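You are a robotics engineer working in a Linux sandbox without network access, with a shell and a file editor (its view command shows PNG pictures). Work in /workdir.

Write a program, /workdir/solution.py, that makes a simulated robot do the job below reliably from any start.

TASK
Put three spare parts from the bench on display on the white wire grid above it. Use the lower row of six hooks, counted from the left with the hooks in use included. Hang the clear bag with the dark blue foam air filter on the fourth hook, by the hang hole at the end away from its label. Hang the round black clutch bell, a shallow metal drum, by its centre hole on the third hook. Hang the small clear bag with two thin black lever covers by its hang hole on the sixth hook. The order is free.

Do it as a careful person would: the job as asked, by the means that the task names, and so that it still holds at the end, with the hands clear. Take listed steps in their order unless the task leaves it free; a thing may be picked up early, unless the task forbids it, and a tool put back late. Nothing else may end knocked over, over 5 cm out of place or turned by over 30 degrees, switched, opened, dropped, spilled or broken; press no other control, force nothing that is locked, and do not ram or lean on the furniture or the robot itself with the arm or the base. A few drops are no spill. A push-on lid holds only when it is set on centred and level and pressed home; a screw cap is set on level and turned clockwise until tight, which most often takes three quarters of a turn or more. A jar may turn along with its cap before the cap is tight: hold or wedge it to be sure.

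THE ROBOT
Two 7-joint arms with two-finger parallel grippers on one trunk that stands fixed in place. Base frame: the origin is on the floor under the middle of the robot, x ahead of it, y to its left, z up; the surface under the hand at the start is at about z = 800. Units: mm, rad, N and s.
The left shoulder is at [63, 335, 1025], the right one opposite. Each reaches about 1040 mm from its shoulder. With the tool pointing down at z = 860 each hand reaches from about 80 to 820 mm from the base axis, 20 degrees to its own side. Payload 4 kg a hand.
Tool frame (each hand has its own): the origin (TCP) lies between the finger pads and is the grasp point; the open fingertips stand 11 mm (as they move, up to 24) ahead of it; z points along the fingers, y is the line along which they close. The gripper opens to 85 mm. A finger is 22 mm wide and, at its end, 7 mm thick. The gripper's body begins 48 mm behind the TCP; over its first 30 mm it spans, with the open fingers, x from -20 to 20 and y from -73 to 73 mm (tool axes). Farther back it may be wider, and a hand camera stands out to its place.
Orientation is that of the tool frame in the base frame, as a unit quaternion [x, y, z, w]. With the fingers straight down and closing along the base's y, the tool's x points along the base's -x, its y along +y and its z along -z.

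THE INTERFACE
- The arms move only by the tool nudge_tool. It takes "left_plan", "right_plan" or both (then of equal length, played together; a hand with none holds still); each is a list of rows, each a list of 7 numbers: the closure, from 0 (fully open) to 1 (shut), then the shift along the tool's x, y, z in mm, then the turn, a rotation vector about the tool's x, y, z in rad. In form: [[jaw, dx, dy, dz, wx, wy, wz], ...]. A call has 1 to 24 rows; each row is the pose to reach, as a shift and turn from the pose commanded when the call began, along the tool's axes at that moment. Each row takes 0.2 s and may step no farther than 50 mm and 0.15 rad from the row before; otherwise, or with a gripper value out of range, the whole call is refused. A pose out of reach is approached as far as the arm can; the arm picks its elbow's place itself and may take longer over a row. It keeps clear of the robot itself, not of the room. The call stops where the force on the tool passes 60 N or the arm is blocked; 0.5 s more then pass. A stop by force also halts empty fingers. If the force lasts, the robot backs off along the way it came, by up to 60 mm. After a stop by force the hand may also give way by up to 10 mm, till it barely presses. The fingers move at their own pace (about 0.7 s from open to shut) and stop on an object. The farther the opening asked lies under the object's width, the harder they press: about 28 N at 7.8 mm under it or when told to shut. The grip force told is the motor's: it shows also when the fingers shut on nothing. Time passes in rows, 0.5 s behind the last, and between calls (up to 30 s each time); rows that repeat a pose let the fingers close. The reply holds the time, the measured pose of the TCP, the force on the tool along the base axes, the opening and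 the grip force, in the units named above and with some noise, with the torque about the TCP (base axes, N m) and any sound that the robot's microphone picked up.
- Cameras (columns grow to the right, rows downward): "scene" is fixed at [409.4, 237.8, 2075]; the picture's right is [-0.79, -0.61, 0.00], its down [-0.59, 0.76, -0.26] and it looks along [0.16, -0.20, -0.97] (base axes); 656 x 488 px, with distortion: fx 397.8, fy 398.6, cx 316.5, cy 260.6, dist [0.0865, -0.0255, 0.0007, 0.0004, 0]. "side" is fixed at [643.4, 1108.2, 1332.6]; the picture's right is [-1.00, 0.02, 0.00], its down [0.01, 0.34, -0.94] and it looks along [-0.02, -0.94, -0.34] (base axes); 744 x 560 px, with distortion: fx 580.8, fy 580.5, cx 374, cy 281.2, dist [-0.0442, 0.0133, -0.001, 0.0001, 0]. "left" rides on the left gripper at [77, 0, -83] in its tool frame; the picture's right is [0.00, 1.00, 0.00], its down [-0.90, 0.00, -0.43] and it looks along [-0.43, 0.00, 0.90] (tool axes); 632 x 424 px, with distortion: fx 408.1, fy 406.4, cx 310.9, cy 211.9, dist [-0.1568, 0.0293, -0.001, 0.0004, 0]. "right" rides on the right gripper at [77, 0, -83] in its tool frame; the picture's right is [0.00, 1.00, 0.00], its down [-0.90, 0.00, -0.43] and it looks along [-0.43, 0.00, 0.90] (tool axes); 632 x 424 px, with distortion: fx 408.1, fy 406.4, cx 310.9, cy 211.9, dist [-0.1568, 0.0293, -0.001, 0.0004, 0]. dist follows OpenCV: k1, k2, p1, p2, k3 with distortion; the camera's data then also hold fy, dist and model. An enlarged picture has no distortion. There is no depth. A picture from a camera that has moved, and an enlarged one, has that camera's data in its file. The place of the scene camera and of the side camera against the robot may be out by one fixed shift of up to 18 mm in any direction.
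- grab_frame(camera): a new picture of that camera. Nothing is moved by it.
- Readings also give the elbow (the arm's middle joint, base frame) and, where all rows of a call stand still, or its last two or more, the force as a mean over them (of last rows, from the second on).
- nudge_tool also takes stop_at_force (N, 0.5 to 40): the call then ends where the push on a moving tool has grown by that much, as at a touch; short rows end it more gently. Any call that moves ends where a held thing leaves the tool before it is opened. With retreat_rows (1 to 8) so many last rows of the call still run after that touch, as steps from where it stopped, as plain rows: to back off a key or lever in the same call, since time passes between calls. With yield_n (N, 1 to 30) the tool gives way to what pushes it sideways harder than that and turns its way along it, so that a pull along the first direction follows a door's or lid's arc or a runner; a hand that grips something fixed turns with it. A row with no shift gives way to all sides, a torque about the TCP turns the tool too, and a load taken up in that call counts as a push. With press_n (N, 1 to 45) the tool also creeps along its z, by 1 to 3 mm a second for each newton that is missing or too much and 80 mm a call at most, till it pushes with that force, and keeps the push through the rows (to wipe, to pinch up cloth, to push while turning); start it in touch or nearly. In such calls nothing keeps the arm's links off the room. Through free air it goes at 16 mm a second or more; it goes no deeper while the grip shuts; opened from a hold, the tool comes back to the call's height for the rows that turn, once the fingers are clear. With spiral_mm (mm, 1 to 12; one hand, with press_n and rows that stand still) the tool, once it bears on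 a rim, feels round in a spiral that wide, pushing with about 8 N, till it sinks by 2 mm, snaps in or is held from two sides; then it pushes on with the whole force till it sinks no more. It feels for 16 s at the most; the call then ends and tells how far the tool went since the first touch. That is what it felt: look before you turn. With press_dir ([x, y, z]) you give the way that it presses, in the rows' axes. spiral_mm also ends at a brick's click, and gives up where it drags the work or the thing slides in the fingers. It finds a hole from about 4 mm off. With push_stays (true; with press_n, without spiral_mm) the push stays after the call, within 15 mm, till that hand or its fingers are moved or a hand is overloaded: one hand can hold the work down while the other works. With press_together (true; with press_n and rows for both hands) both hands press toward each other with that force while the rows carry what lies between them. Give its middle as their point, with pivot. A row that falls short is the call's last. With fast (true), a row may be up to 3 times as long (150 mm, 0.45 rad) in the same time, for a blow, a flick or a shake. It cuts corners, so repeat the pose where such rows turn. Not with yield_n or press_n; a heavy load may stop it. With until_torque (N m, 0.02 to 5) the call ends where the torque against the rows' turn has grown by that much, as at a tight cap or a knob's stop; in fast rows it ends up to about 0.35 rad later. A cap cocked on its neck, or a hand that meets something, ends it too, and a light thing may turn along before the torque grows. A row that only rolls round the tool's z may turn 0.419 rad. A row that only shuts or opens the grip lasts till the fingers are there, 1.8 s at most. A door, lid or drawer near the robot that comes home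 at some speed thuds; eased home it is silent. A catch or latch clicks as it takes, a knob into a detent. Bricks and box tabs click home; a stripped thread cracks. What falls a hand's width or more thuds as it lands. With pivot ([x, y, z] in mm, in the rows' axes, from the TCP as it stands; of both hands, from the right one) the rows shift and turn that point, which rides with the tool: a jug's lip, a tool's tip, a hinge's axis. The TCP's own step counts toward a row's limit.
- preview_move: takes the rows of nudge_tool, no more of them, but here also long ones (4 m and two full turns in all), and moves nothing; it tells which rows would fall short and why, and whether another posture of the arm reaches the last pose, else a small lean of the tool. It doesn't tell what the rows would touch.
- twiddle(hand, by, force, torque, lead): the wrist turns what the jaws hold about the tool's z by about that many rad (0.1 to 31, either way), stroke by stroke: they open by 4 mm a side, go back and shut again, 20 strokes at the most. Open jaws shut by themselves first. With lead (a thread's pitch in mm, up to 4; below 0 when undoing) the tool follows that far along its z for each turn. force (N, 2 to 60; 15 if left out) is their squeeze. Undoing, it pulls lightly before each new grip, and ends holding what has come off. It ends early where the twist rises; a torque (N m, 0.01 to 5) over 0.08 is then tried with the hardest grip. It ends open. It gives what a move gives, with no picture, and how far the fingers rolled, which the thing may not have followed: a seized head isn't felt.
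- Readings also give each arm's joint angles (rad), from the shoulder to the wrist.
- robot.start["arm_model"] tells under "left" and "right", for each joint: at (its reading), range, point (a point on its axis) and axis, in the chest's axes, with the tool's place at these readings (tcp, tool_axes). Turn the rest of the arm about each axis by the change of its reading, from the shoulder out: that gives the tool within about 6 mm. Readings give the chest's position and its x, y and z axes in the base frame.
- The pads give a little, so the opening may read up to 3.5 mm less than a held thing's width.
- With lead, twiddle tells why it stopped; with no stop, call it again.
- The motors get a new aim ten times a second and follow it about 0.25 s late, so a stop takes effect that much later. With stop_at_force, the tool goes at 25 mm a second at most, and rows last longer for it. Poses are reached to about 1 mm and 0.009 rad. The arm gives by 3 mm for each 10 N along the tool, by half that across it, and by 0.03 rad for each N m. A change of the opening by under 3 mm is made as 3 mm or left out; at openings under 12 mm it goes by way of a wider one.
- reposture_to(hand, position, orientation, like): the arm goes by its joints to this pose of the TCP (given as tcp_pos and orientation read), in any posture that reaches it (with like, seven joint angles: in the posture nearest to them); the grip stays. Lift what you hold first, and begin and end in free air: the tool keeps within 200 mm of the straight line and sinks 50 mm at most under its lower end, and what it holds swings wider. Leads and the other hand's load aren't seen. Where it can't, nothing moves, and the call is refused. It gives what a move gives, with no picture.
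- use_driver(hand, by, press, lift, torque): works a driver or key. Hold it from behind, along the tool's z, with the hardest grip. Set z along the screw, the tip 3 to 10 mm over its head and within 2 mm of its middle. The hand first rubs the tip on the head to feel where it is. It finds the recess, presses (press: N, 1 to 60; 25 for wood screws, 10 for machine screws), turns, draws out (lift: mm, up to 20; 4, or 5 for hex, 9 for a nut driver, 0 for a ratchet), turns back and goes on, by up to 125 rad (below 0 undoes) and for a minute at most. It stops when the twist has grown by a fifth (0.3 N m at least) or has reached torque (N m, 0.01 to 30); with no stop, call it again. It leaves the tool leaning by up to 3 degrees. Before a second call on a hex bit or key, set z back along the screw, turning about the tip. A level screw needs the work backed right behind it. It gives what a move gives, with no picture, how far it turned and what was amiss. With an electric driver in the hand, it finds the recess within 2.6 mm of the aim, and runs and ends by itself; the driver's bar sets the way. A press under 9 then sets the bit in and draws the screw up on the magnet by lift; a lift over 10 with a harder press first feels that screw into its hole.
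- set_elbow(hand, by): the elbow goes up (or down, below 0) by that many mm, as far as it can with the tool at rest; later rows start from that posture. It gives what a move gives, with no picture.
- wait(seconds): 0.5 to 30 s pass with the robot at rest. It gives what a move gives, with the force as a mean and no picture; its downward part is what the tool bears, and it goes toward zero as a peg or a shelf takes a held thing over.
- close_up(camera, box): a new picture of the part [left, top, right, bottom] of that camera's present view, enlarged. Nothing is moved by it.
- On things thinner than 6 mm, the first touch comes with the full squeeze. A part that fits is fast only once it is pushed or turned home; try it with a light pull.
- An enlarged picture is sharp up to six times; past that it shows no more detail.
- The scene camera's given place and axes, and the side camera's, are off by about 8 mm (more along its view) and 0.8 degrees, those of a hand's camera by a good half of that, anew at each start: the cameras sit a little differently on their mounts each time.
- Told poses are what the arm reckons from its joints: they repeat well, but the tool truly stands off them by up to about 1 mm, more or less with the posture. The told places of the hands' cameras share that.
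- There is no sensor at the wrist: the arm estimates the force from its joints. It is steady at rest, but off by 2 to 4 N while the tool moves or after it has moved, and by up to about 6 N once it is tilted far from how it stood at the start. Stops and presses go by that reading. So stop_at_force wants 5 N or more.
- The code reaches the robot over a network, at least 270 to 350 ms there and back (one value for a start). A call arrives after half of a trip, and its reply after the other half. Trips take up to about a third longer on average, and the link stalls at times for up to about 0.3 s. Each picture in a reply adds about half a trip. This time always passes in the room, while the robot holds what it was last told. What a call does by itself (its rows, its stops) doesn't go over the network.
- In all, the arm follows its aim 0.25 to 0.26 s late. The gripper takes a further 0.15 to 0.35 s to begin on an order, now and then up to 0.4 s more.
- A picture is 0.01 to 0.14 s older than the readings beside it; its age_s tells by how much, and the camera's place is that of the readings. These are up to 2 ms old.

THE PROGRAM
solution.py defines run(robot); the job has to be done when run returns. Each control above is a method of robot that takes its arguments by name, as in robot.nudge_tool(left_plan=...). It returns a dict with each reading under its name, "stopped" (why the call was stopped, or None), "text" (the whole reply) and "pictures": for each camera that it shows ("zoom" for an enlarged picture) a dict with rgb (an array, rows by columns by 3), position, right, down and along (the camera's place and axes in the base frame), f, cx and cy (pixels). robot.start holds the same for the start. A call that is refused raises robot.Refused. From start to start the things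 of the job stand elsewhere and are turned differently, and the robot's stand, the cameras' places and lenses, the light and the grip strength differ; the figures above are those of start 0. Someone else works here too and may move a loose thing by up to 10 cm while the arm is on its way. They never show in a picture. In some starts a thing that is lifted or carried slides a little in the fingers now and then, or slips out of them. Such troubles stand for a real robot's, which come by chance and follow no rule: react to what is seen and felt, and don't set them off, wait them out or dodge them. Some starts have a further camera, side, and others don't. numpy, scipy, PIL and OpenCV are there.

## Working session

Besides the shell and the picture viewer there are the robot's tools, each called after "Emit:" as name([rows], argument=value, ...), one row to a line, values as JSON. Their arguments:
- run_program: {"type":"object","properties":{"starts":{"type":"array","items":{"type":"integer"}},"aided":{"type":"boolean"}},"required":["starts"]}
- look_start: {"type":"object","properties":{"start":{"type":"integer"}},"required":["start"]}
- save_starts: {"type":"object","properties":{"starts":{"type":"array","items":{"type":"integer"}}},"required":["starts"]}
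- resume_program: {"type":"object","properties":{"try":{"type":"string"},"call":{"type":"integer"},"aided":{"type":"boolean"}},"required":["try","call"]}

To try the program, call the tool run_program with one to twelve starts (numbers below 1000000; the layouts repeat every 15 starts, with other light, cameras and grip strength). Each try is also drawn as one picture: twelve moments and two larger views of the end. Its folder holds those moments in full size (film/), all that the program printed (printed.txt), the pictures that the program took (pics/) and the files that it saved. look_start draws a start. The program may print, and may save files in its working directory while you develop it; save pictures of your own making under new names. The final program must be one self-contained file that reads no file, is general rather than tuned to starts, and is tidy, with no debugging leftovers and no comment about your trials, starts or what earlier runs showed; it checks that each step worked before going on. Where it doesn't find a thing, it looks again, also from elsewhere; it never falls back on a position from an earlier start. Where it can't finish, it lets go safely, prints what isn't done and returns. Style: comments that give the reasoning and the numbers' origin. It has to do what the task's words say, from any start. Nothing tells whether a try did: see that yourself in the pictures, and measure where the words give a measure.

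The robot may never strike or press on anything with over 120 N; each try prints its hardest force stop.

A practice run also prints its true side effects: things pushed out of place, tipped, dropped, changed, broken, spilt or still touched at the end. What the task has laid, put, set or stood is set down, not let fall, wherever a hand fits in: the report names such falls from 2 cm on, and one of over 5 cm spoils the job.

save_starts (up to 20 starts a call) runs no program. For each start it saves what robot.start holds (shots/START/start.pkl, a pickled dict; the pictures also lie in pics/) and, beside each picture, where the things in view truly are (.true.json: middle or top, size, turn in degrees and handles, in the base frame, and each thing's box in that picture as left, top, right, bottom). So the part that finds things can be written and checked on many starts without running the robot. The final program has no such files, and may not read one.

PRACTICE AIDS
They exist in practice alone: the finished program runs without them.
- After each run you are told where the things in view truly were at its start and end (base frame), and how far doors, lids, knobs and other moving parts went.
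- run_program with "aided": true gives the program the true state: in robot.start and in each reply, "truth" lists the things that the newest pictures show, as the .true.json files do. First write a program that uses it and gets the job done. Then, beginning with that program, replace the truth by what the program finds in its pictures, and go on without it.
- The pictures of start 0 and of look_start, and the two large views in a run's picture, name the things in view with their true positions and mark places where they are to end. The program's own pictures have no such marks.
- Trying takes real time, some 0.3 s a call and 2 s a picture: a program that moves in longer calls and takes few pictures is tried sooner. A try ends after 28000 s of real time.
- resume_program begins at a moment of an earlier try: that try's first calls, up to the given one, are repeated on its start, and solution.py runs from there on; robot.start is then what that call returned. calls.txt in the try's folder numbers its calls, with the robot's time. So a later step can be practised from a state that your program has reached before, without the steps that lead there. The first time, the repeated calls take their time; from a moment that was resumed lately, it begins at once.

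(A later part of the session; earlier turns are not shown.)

Emit:
run_program(starts=[2,3,27,105,112,120,121,124], aided=true)

```text
start 2: the program ran to its end; ended at 441 s after 213 calls; force stops 0; side effects: none; picture: runs/027_start2/film.png
truly, at the start (base frame, mm): air filter pack middle [625.0, 360.0, 808.0], turned -90.0 degrees; fourth lower bench hook top [1030.0, 125.0, 1130.0], turned -90.0 degrees; clutch bell middle [401.0, 407.0, 812.0], turned -115.0 degrees; third lower bench hook top [1030.0, 275.0, 1130.0], turned -90.0 degrees; lever cover pack middle [371.0, 181.0, 808.0], turned -10.0 degrees; sixth lower bench hook top [1030.0, -175.0, 1130.0], turned -90.0 degrees
truly, at the end (base frame, mm): air filter pack middle [1016.0, 125.0, 1027.0], turned -90.0 degrees; fourth lower bench hook top [1030.0, 125.0, 1130.0], turned -90.0 degrees; clutch bell middle [1013.0, 275.0, 1123.0], turned -90.0 degrees; third lower bench hook top [1030.0, 275.0, 1130.0], turned -90.0 degrees; lever cover pack middle [1015.0, -175.0, 1065.0], turned -90.0 degrees; sixth lower bench hook top [1030.0, -175.0, 1130.0], turned -90.0 degrees; front brake pad pack middle [636.0, 506.0, 805.0], turned -87.0 degrees; blackened bulb middle [700.0, -497.0, 832.0], turned 180.0 degrees; indicator bulb middle [700.0, -462.0, 832.0], turned 180.0 degrees; indicator bulb middle [700.0, -427.0, 832.0], turned 180.0 degrees; bearing pack middle [628.0, 659.0, 806.0], turned -93.0 degrees; bulb rack middle [700.0, -480.0, 812.0], turned 180.0 degrees
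truly, parts that move: plugs drawer slides from 0 (shut) to 330 (open) mm: 0 at the start, 0 to 0 on the way, 0 at the end; sundries drawer slides from 0 (shut) to 330 (open) mm: 0 at the start, 0 to 0 on the way, 0 at the end; tester power switch turns from -12 (shut) to 12 (open) degrees: -12 at the start, -12 to -12 on the way, -12 at the end; test button slides from 0 (shut) to 4 (open) mm: -0 at the start, -0 to -0 on the way, -0 at the end; degreaser spray bottle trigger turns from 0 (shut) to 20 (open) degrees: -0 at the start, -0 to -0 on the way, -0 at the end
the bag with the air filter: it no longer lay under the hand
the bag with the air filter: seen hanging on hook 4
the clutch bell: seen hanging on hook 3
the bag of lever covers: it was not in the fingers
the bag of lever covers: seen hanging on hook 6

start 3: the program ran to its end; ended at 470 s after 221 calls; force stops 0; side effects: none; picture: runs/027_start3/film.png
truly, at the start (base frame, mm): air filter pack middle [624.0, 269.0, 808.0], turned 93.0 degrees; fourth lower bench hook top [980.0, 25.0, 1130.0], turned -90.0 degrees; clutch bell middle [305.0, 363.0, 812.0], turned 163.0 degrees; third lower bench hook top [980.0, 175.0, 1130.0], turned -90.0 degrees; lever cover pack middle [383.0, 54.0, 808.0], turned -81.0 degrees; sixth lower bench hook top [980.0, -275.0, 1130.0], turned -90.0 degrees
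truly, at the end (base frame, mm): air filter pack middle [965.0, 25.0, 1027.0], turned -90.0 degrees; fourth lower bench hook top [980.0, 25.0, 1130.0], turned -90.0 degrees; clutch bell middle [961.0, 174.0, 1123.0], turned -90.0 degrees; third lower bench hook top [980.0, 175.0, 1130.0], turned -90.0 degrees; lever cover pack middle [964.0, -275.0, 1065.0], turned -90.0 degrees; sixth lower bench hook top [980.0, -275.0, 1130.0], turned -90.0 degrees; bearing pack middle [578.0, 559.0, 806.0], turned -93.0 degrees; front brake pad pack middle [586.0, 406.0, 805.0], turned -87.0 degrees; indicator bulb middle [650.0, -526.0, 832.0], turned 180.0 degrees; indicator bulb middle [650.0, -561.0, 832.0], turned 180.0 degrees; blackened bulb middle [650.0, -596.0, 832.0], turned 180.0 degrees; bulb rack middle [650.0, -580.0, 812.0], turned 180.0 degrees; stock slip pad middle [554.0, 730.0, 804.0], turned -87.0 degrees; sundries drawer middle [443.0, -382.0, 679.0], slid to 0.0 (shut 0.0, open 330.0); brakes drawer middle [443.0, 581.0, 679.0], slid to 0.0 (shut 0.0, open 330.0)
truly, parts that move: sundries drawer slides from 0 (shut) to 330 (open) mm: 0 at the start, 0 to 0 on the way, 0 at the end; plugs drawer slides from 0 (shut) to 330 (open) mm: 0 at the start, 0 to 0 on the way, 0 at the end; brakes drawer slides from 0 (shut) to 330 (open) mm: 0 at the start, 0 to 0 on the way, 0 at the end; tester power switch turns from -12 (shut) to 12 (open) degrees: -12 at the start, -12 to -12 on the way, -12 at the end; degreaser spray bottle trigger turns from 0 (shut) to 20 (open) degrees: -0 at the start, -0 to -0 on the way, -0 at the end; test button slides from 0 (shut) to 4 (open) mm: -0 at the start, -0 to -0 on the way, -0 at the end
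the bag with the air filter: seen hanging on hook 4
the clutch bell: it slid toward the fingertips
the clutch bell: it did not get to the grid
the clutch bell: seen hanging on hook 3
the bag of lever covers: seen hanging on hook 6

start 27: the program ran to its end; ended at 487 s after 248 calls; force stops 0; side effects: none; picture: runs/027_start27/film.png
truly, at the start (base frame, mm): air filter pack middle [531.0, 360.0, 808.0], turned -90.0 degrees; fourth lower bench hook top [980.0, 125.0, 1130.0], turned -90.0 degrees; clutch bell middle [379.0, 152.0, 812.0], turned -83.0 degrees; third lower bench hook top [980.0, 275.0, 1130.0], turned -90.0 degrees; lever cover pack middle [436.0, -46.0, 808.0], turned -15.0 degrees; sixth lower bench hook top [980.0, -175.0, 1130.0], turned -90.0 degrees
truly, at the end (base frame, mm): air filter pack middle [965.0, 125.0, 1027.0], turned -90.0 degrees; fourth lower bench hook top [980.0, 125.0, 1130.0], turned -90.0 degrees; clutch bell middle [962.0, 274.0, 1123.0], turned -90.0 degrees; third lower bench hook top [980.0, 275.0, 1130.0], turned -90.0 degrees; lever cover pack middle [964.0, -175.0, 1065.0], turned -90.0 degrees; sixth lower bench hook top [980.0, -175.0, 1130.0], turned -90.0 degrees; front brake pad pack middle [542.0, 506.0, 805.0], turned -87.0 degrees; bearing pack middle [534.0, 659.0, 806.0], turned -93.0 degrees; blackened bulb middle [650.0, -496.0, 832.0], turned 180.0 degrees; indicator bulb middle [650.0, -461.0, 832.0], turned 180.0 degrees; indicator bulb middle [650.0, -426.0, 832.0], turned 180.0 degrees; bulb rack middle [650.0, -480.0, 812.0], turned 180.0 degrees; 743 drive belt pack middle [572.0, 211.0, 811.0], turned -83.0 degrees
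truly, parts that move: plugs drawer slides from 0 (shut) to 330 (open) mm: 0 at the start, 0 to 0 on the way, 0 at the end; sundries drawer slides from 0 (shut) to 330 (open) mm: 0 at the start, 0 to 0 on the way, 0 at the end; tester power switch turns from -12 (shut) to 12 (open) degrees: -12 at the start, -12 to -12 on the way, -12 at the end; test button slides from 0 (shut) to 4 (open) mm: -0 at the start, -0 to -0 on the way, -0 at the end; degreaser spray bottle trigger turns from 0 (shut) to 20 (open) degrees: -0 at the start, -0 to -0 on the way, -0 at the end
the bag with the air filter: it was not in the fingers
the bag with the air filter: it no longer lay under the hand
the bag with the air filter: it was not in the fingers
the bag with the air filter: it slid toward the fingertips
the bag with the air filter: seen hanging on hook 4
the clutch bell: seen hanging on hook 3
the bag of lever covers: seen hanging on hook 6

start 105: the program ran to its end; ended at 654 s after 334 calls; force stops 0; side effects: none; picture: runs/027_start105/film.png
truly, at the start (base frame, mm): air filter pack middle [546.0, 310.0, 808.0], turned -90.0 degrees; fourth lower bench hook top [980.0, 75.0, 1130.0], turned -90.0 degrees; clutch bell middle [331.0, 458.0, 812.0], turned 50.0 degrees; third lower bench hook top [980.0, 225.0, 1130.0], turned -90.0 degrees; lever cover pack middle [322.0, -79.0, 808.0], turned -111.0 degrees; sixth lower bench hook top [980.0, -225.0, 1130.0], turned -90.0 degrees
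truly, at the end (base frame, mm): air filter pack middle [962.0, 75.0, 1027.0], turned -90.0 degrees; fourth lower bench hook top [980.0, 75.0, 1130.0], turned -90.0 degrees; clutch bell middle [961.0, 225.0, 1123.0], turned 90.0 degrees; third lower bench hook top [980.0, 225.0, 1130.0], turned -90.0 degrees; lever cover pack middle [964.0, -225.0, 1065.0], turned -90.0 degrees; sixth lower bench hook top [980.0, -225.0, 1130.0], turned -90.0 degrees; front brake pad pack middle [557.0, 457.0, 805.0], turned -87.0 degrees; bearing pack middle [549.0, 609.0, 806.0], turned -93.0 degrees; indicator bulb middle [650.0, -476.0, 832.0], turned -180.0 degrees; indicator bulb middle [650.0, -511.0, 832.0], turned -180.0 degrees; blackened bulb middle [650.0, -546.0, 832.0], turned -180.0 degrees; bulb rack middle [650.0, -530.0, 812.0], turned 180.0 degrees; stock slip pad middle [525.0, 780.0, 804.0], turned -87.0 degrees
truly, parts that move: plugs drawer slides from 0 (shut) to 330 (open) mm: 0 at the start, 0 to 0 on the way, 0 at the end; sundries drawer slides from 0 (shut) to 330 (open) mm: 0 at the start, 0 to 0 on the way, 0 at the end; tester power switch turns from -12 (shut) to 12 (open) degrees: -12 at the start, -12 to -12 on the way, -12 at the end; degreaser spray bottle trigger turns from 0 (shut) to 20 (open) degrees: -0 at the start, -0 to -0 on the way, -0 at the end; test button slides from 0 (shut) to 4 (open) mm: -0 at the start, -0 to -0 on the way, -0 at the end
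the bag with the air filter: seen hanging on hook 4
the clutch bell: it was not in the fingers
the clutch bell: it did not get to the grid
the clutch bell: seen hanging on hook 3
the bag of lever covers: it slid toward the fingertips
the bag of lever covers: it slid toward the fingertips
the bag of lever covers: it was not in the fingers
the bag of lever covers: it slid toward the fingertips
the bag of lever covers: it was not in the fingers
the bag of lever covers: it was no longer where it had been seen
the bag of lever covers: seen hanging on hook 6

start 112: the program ran to its end; ended at 492 s after 238 calls; force stops 0; side effects: none; picture: runs/027_start112/film.png
truly, at the start (base frame, mm): air filter pack middle [532.0, 310.0, 808.0], turned -90.0 degrees; fourth lower bench hook top [980.0, 75.0, 1130.0], turned -90.0 degrees; clutch bell middle [340.0, 463.0, 812.0], turned 45.0 degrees; third lower bench hook top [980.0, 225.0, 1130.0], turned -90.0 degrees; lever cover pack middle [350.0, -64.0, 808.0], turned -52.0 degrees; sixth lower bench hook top [980.0, -225.0, 1130.0], turned -90.0 degrees
truly, at the end (base frame, mm): air filter pack middle [965.0, 75.0, 1027.0], turned -90.0 degrees; fourth lower bench hook top [980.0, 75.0, 1130.0], turned -90.0 degrees; clutch bell middle [961.0, 225.0, 1123.0], turned 90.0 degrees; third lower bench hook top [980.0, 225.0, 1130.0], turned -90.0 degrees; lever cover pack middle [964.0, -225.0, 1065.0], turned -90.0 degrees; sixth lower bench hook top [980.0, -225.0, 1130.0], turned -90.0 degrees; front brake pad pack middle [543.0, 456.0, 805.0], turned -87.0 degrees; bearing pack middle [535.0, 609.0, 806.0], turned -93.0 degrees; indicator bulb middle [650.0, -476.0, 832.0],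 turned 180.0 degrees; indicator bulb middle [650.0, -511.0, 832.0], turned 180.0 degrees; blackened bulb middle [650.0, -546.0, 832.0], turned 180.0 degrees; bulb rack middle [650.0, -530.0, 812.0], turned 180.0 degrees; stock slip pad middle [511.0, 780.0, 804.0], turned -87.0 degrees
truly, parts that move: plugs drawer slides from 0 (shut) to 330 (open) mm: 0 at the start, 0 to 0 on the way, 0 at the end; sundries drawer slides from 0 (shut) to 330 (open) mm: 0 at the start, 0 to 0 on the way, 0 at the end; tester power switch turns from -12 (shut) to 12 (open) degrees: -12 at the start, -12 to -12 on the way, -12 at the end; degreaser spray bottle trigger turns from 0 (shut) to 20 (open) degrees: -0 at the start, -0 to -0 on the way, -0 at the end; test button slides from 0 (shut) to 4 (open) mm: -0 at the start, -0 to -0 on the way, -0 at the end
the bag with the air filter: it no longer lay under the hand
the bag with the air filter: seen hanging on hook 4
the clutch bell: seen hanging on hook 3
the bag of lever covers: it did not get to the grid
the bag of lever covers: it has to be fetched back first
the bag of lever covers: seen hanging on hook 6

start 120: the program ran to its end; ended at 434 s after 220 calls; force stops 0; side effects: none; picture: runs/027_start120/film.png
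truly, at the start (base frame, mm): air filter pack middle [546.0, 310.0, 808.0], turned -90.0 degrees; fourth lower bench hook top [980.0, 75.0, 1130.0], turned -90.0 degrees; clutch bell middle [331.0, 458.0, 812.0], turned 50.0 degrees; third lower bench hook top [980.0, 225.0, 1130.0], turned -90.0 degrees; lever cover pack middle [322.0, -79.0, 808.0], turned -111.0 degrees; sixth lower bench hook top [980.0, -225.0, 1130.0], turned -90.0 degrees
truly, at the end (base frame, mm): air filter pack middle [965.0, 75.0, 1027.0], turned -90.0 degrees; fourth lower bench hook top [980.0, 75.0, 1130.0], turned -90.0 degrees; clutch bell middle [962.0, 225.0, 1123.0], turned 90.0 degrees; third lower bench hook top [980.0, 225.0, 1130.0], turned -90.0 degrees; lever cover pack middle [965.0, -225.0, 1065.0], turned -90.0 degrees; sixth lower bench hook top [980.0, -225.0, 1130.0], turned -90.0 degrees; front brake pad pack middle [557.0, 456.0, 805.0], turned -87.0 degrees; bearing pack middle [549.0, 609.0, 806.0], turned -93.0 degrees; indicator bulb middle [650.0, -476.0, 832.0], turned 180.0 degrees; indicator bulb middle [650.0, -511.0, 832.0], turned 180.0 degrees; blackened bulb middle [650.0, -546.0, 832.0], turned 180.0 degrees; bulb rack middle [650.0, -530.0, 812.0], turned 180.0 degrees; stock slip pad middle [525.0, 780.0, 804.0], turned -87.0 degrees
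truly, parts that move: plugs drawer slides from 0 (shut) to 330 (open) mm: 0 at the start, 0 to 0 on the way, 0 at the end; sundries drawer slides from 0 (shut) to 330 (open) mm: 0 at the start, 0 to 0 on the way, 0 at the end; tester power switch turns from -12 (shut) to 12 (open) degrees: -12 at the start, -12 to -12 on the way, -12 at the end; degreaser spray bottle trigger turns from 0 (shut) to 20 (open) degrees: -0 at the start, -0 to -0 on the way, -0 at the end; test button slides from 0 (shut) to 4 (open) mm: -0 at the start, -0 to -0 on the way, -0 at the end
the bag with the air filter: seen hanging on hook 4
the clutch bell: seen hanging on hook 3
the bag of lever covers: it was not in the fingers
the bag of lever covers: it was not in the fingers
the bag of lever covers: seen hanging on hook 6

start 121: the program ran to its end; ended at 381 s after 180 calls; force stops 0; side effects: none; picture: runs/027_start121/film.png
truly, at the start (base frame, mm): air filter pack middle [498.0, 310.0, 808.0], turned -90.0 degrees; fourth lower bench hook top [980.0, 75.0, 1130.0], turned -90.0 degrees; clutch bell middle [315.0, 276.0, 812.0], turned -17.0 degrees; third lower bench hook top [980.0, 225.0, 1130.0], turned -90.0 degrees; lever cover pack middle [426.0, 17.0, 808.0], turned -96.0 degrees; sixth lower bench hook top [980.0, -225.0, 1130.0], turned -90.0 degrees; 743 drive belt pack middle [539.0, 161.0, 811.0], turned -83.0 degrees
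truly, at the end (base frame, mm): air filter pack middle [965.0, 75.0, 1027.0], turned -90.0 degrees; fourth lower bench hook top [980.0, 75.0, 1130.0], turned -90.0 degrees; clutch bell middle [961.0, 225.0, 1123.0], turned -90.0 degrees; third lower bench hook top [980.0, 225.0, 1130.0], turned -90.0 degrees; lever cover pack middle [965.0, -225.0, 1065.0], turned -90.0 degrees; sixth lower bench hook top [980.0, -225.0, 1130.0], turned -90.0 degrees; front brake pad pack middle [509.0, 456.0, 805.0], turned -87.0 degrees; bearing pack middle [501.0, 609.0, 806.0], turned -93.0 degrees; indicator bulb middle [650.0, -476.0, 832.0], turned 180.0 degrees; indicator bulb middle [650.0, -511.0, 832.0], turned 180.0 degrees; blackened bulb middle [650.0, -546.0, 832.0], turned 180.0 degrees; bulb rack middle [650.0, -530.0, 812.0], turned 180.0 degrees
truly, parts that move: plugs drawer slides from 0 (shut) to 330 (open) mm: 0 at the start, 0 to 0 on the way, 0 at the end; sundries drawer slides from 0 (shut) to 330 (open) mm: 0 at the start, 0 to 0 on the way, 0 at the end; tester power switch turns from -12 (shut) to 12 (open) degrees: -12 at the start, -12 to -12 on the way, -12 at the end; degreaser spray bottle trigger turns from 0 (shut) to 20 (open) degrees: -0 at the start, -0 to -0 on the way, -0 at the end; test button slides from 0 (shut) to 4 (open) mm: -0 at the start, -0 to -0 on the way, -0 at the end
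the bag with the air filter: seen hanging on hook 4
the clutch bell: seen hanging on hook 3
the bag of lever covers: seen hanging on hook 6

start 124: the program ran to its end; ended at 567 s after 291 calls; force stops 0; side effects: none; picture: runs/027_start124/film.png
truly, at the start (base frame, mm): air filter pack middle [517.0, 310.0, 808.0], turned -90.0 degrees; fourth lower bench hook top [980.0, 75.0, 1130.0], turned -90.0 degrees; clutch bell middle [293.0, 363.0, 812.0], turned 15.0 degrees; third lower bench hook top [980.0, 225.0, 1130.0], turned -90.0 degrees; lever cover pack middle [383.0, -108.0, 808.0], turned -11.0 degrees; sixth lower bench hook top [980.0, -225.0, 1130.0], turned -90.0 degrees; 743 drive belt pack middle [558.0, 161.0, 811.0], turned -83.0 degrees
truly, at the end (base frame, mm): air filter pack middle [961.0, 75.0, 1027.0], turned -90.0 degrees; fourth lower bench hook top [980.0, 75.0, 1130.0], turned -90.0 degrees; clutch bell middle [962.0, 225.0, 1123.0], turned 90.0 degrees; third lower bench hook top [980.0, 225.0, 1130.0], turned -90.0 degrees; lever cover pack middle [963.0, -225.0, 1065.0], turned -90.0 degrees; sixth lower bench hook top [980.0, -225.0, 1130.0], turned -90.0 degrees; front brake pad pack middle [528.0, 457.0, 805.0], turned -87.0 degrees; bearing pack middle [520.0, 609.0, 806.0], turned -93.0 degrees; indicator bulb middle [650.0, -476.0, 832.0], turned -180.0 degrees; indicator bulb middle [650.0, -511.0, 832.0], turned -180.0 degrees; blackened bulb middle [650.0, -546.0, 832.0], turned -180.0 degrees; bulb rack middle [650.0, -530.0, 812.0], turned 180.0 degrees; stock slip pad middle [496.0, 780.0, 804.0], turned -87.0 degrees
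truly, parts that move: plugs drawer slides from 0 (shut) to 330 (open) mm: 0 at the start, 0 to 0 on the way, 0 at the end; sundries drawer slides from 0 (shut) to 330 (open) mm: 0 at the start, 0 to 0 on the way, 0 at the end; tester power switch turns from -12 (shut) to 12 (open) degrees: -12 at the start, -12 to -12 on the way, -12 at the end; degreaser spray bottle trigger turns from 0 (shut) to 20 (open) degrees: -0 at the start, -0 to -0 on the way, -0 at the end; test button slides from 0 (shut) to 4 (open) mm: -0 at the start, -0 to -0 on the way, -0 at the end
the bag with the air filter: it no longer lay under the hand
the bag with the air filter: seen hanging on hook 4
the clutch bell: it was not in the fingers
the clutch bell: it was not in the fingers
the clutch bell: seen hanging on hook 3
the bag of lever covers: it was not in the fingers
the bag of lever covers: it slid toward the fingertips
the bag of lever covers: it was not in the fingers
the bag of lever covers: seen hanging on hook 6
```

```bash
cd /workdir; cp -r src /tmp/src_027; python3 dev/stats.py '027_*'
```

```text
start2 F h0.91 s0.75 q0.37 F5 [-28.2 13.8][-28.8 15.9] 0.6/12 moved | B h0.99 s0.94 q0.39 F6 [ 3.9 15. ] 1.8/20  | C h0.91 s0.85 q0.68 F7 [-0.3 23.6] 0.1/11 DROP[ 572. -168. 917.]
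start3 F h0.85 s0.89 q0.43 F5 [-27.6 13.9][-27.6 16.4] 0.2/11  | B h0.97 s0.85 q0.46 F7 [ 4. 16.2][ 4.2 23.1][ 3.7 16.7] 1.3/21 DROP[ 719. 245. 1039.] | C h0.93 s0.77 q0.67 F6 [-0.9 24.5] 0.7/13 
start27 F h0.62 s0.86 q0.32 F5 [-27.4 17. ][-27.3 22.2][-28.5 13.6][-30.  15.8] 0.2/12 DROP[559. 360. 896.] moved DROP[555. 330. 921.] | B h0.94 s0.91 q0.37 F6 [ 3.5 15.5] 1.4/21  | C h0.85 s0.91 q0.73 F3 [-0.8 23.5] 0.3/12 
start105 F h0.91 s0.9 q0.39 F4 [-28.7 13.9][-28.4 16.8] 0.4/12  | B h0.99 s0.94 q0.45 F5 [ 3.7 15.9] 1.1/21 DROP[581. 310. 931.] DROP[654. 288. 987.] | C h0.77 s0.79 q0.67 F6 [-0.1 23.7][-0.2 27. ][-0.4 23.7][-0.5 26.6][-0.6 23.6][-1.2 28.7][-0.3 23.9] 0.3/12 DROP[322. -79. 886.] DROP[ 471. -162. 925.] DROP[ 562. -262. 932.] DROP[ 567. -245. 909.]
start112 F h0.97 s0.9 q0.41 F3 [-28.4 13.9] 0.3/12 moved | B h0.88 s0.94 q0.46 F6 [ 4.1 16.6] 1.8/20  | C h0.95 s0.77 q0.67 F6 [-0.6 23.5] 0.6/11 DROP[ 738. -262. 1019.]
start120 F h0.88 s0.92 q0.39 F7 [-28.5 13.7][-33.8 18. ] 0.5/12  | B h0.96 s0.88 q0.43 F7 [ 4. 16.5] 1.2/21  | C h0.82 s0.85 q0.67 F5 [ 0.7 23.6] 0.7/11 DROP[ 550. -248. 930.] DROP[ 580. -310. 930.]
start121 F h0.92 s0.86 q0.41 F4 [-28.2 13.8][-28.5 22.3][-29.9 29.5] 8.6/-2 0.7/12  | B h0.9 s0.97 q0.46 F6 [ 3.8 16.5][ 1.6 17.6] 1.3/21  | C h0.92 s0.91 q0.67 F5 [-0.5 23.5][-1.7 27.1] 0.4/12 
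start124 F h0.95 s0.9 q0.41 F2 [-28.6 13.9] 0.7/12 moved | B h0.94 s0.92 q0.45 F7 [ 3.3 15.6][ 4.4 15.6] 1.4/21 DROP[392. 354. 934.] DROP[377. 356. 903.] | C h0.86 s0.87 q0.66 F8 [-0.6 23.4][-2.3 28.1][-0.8 23.4] 0.6/11 DROP[ 535. -231. 924.] DROP[ 576. -302. 929.]
```

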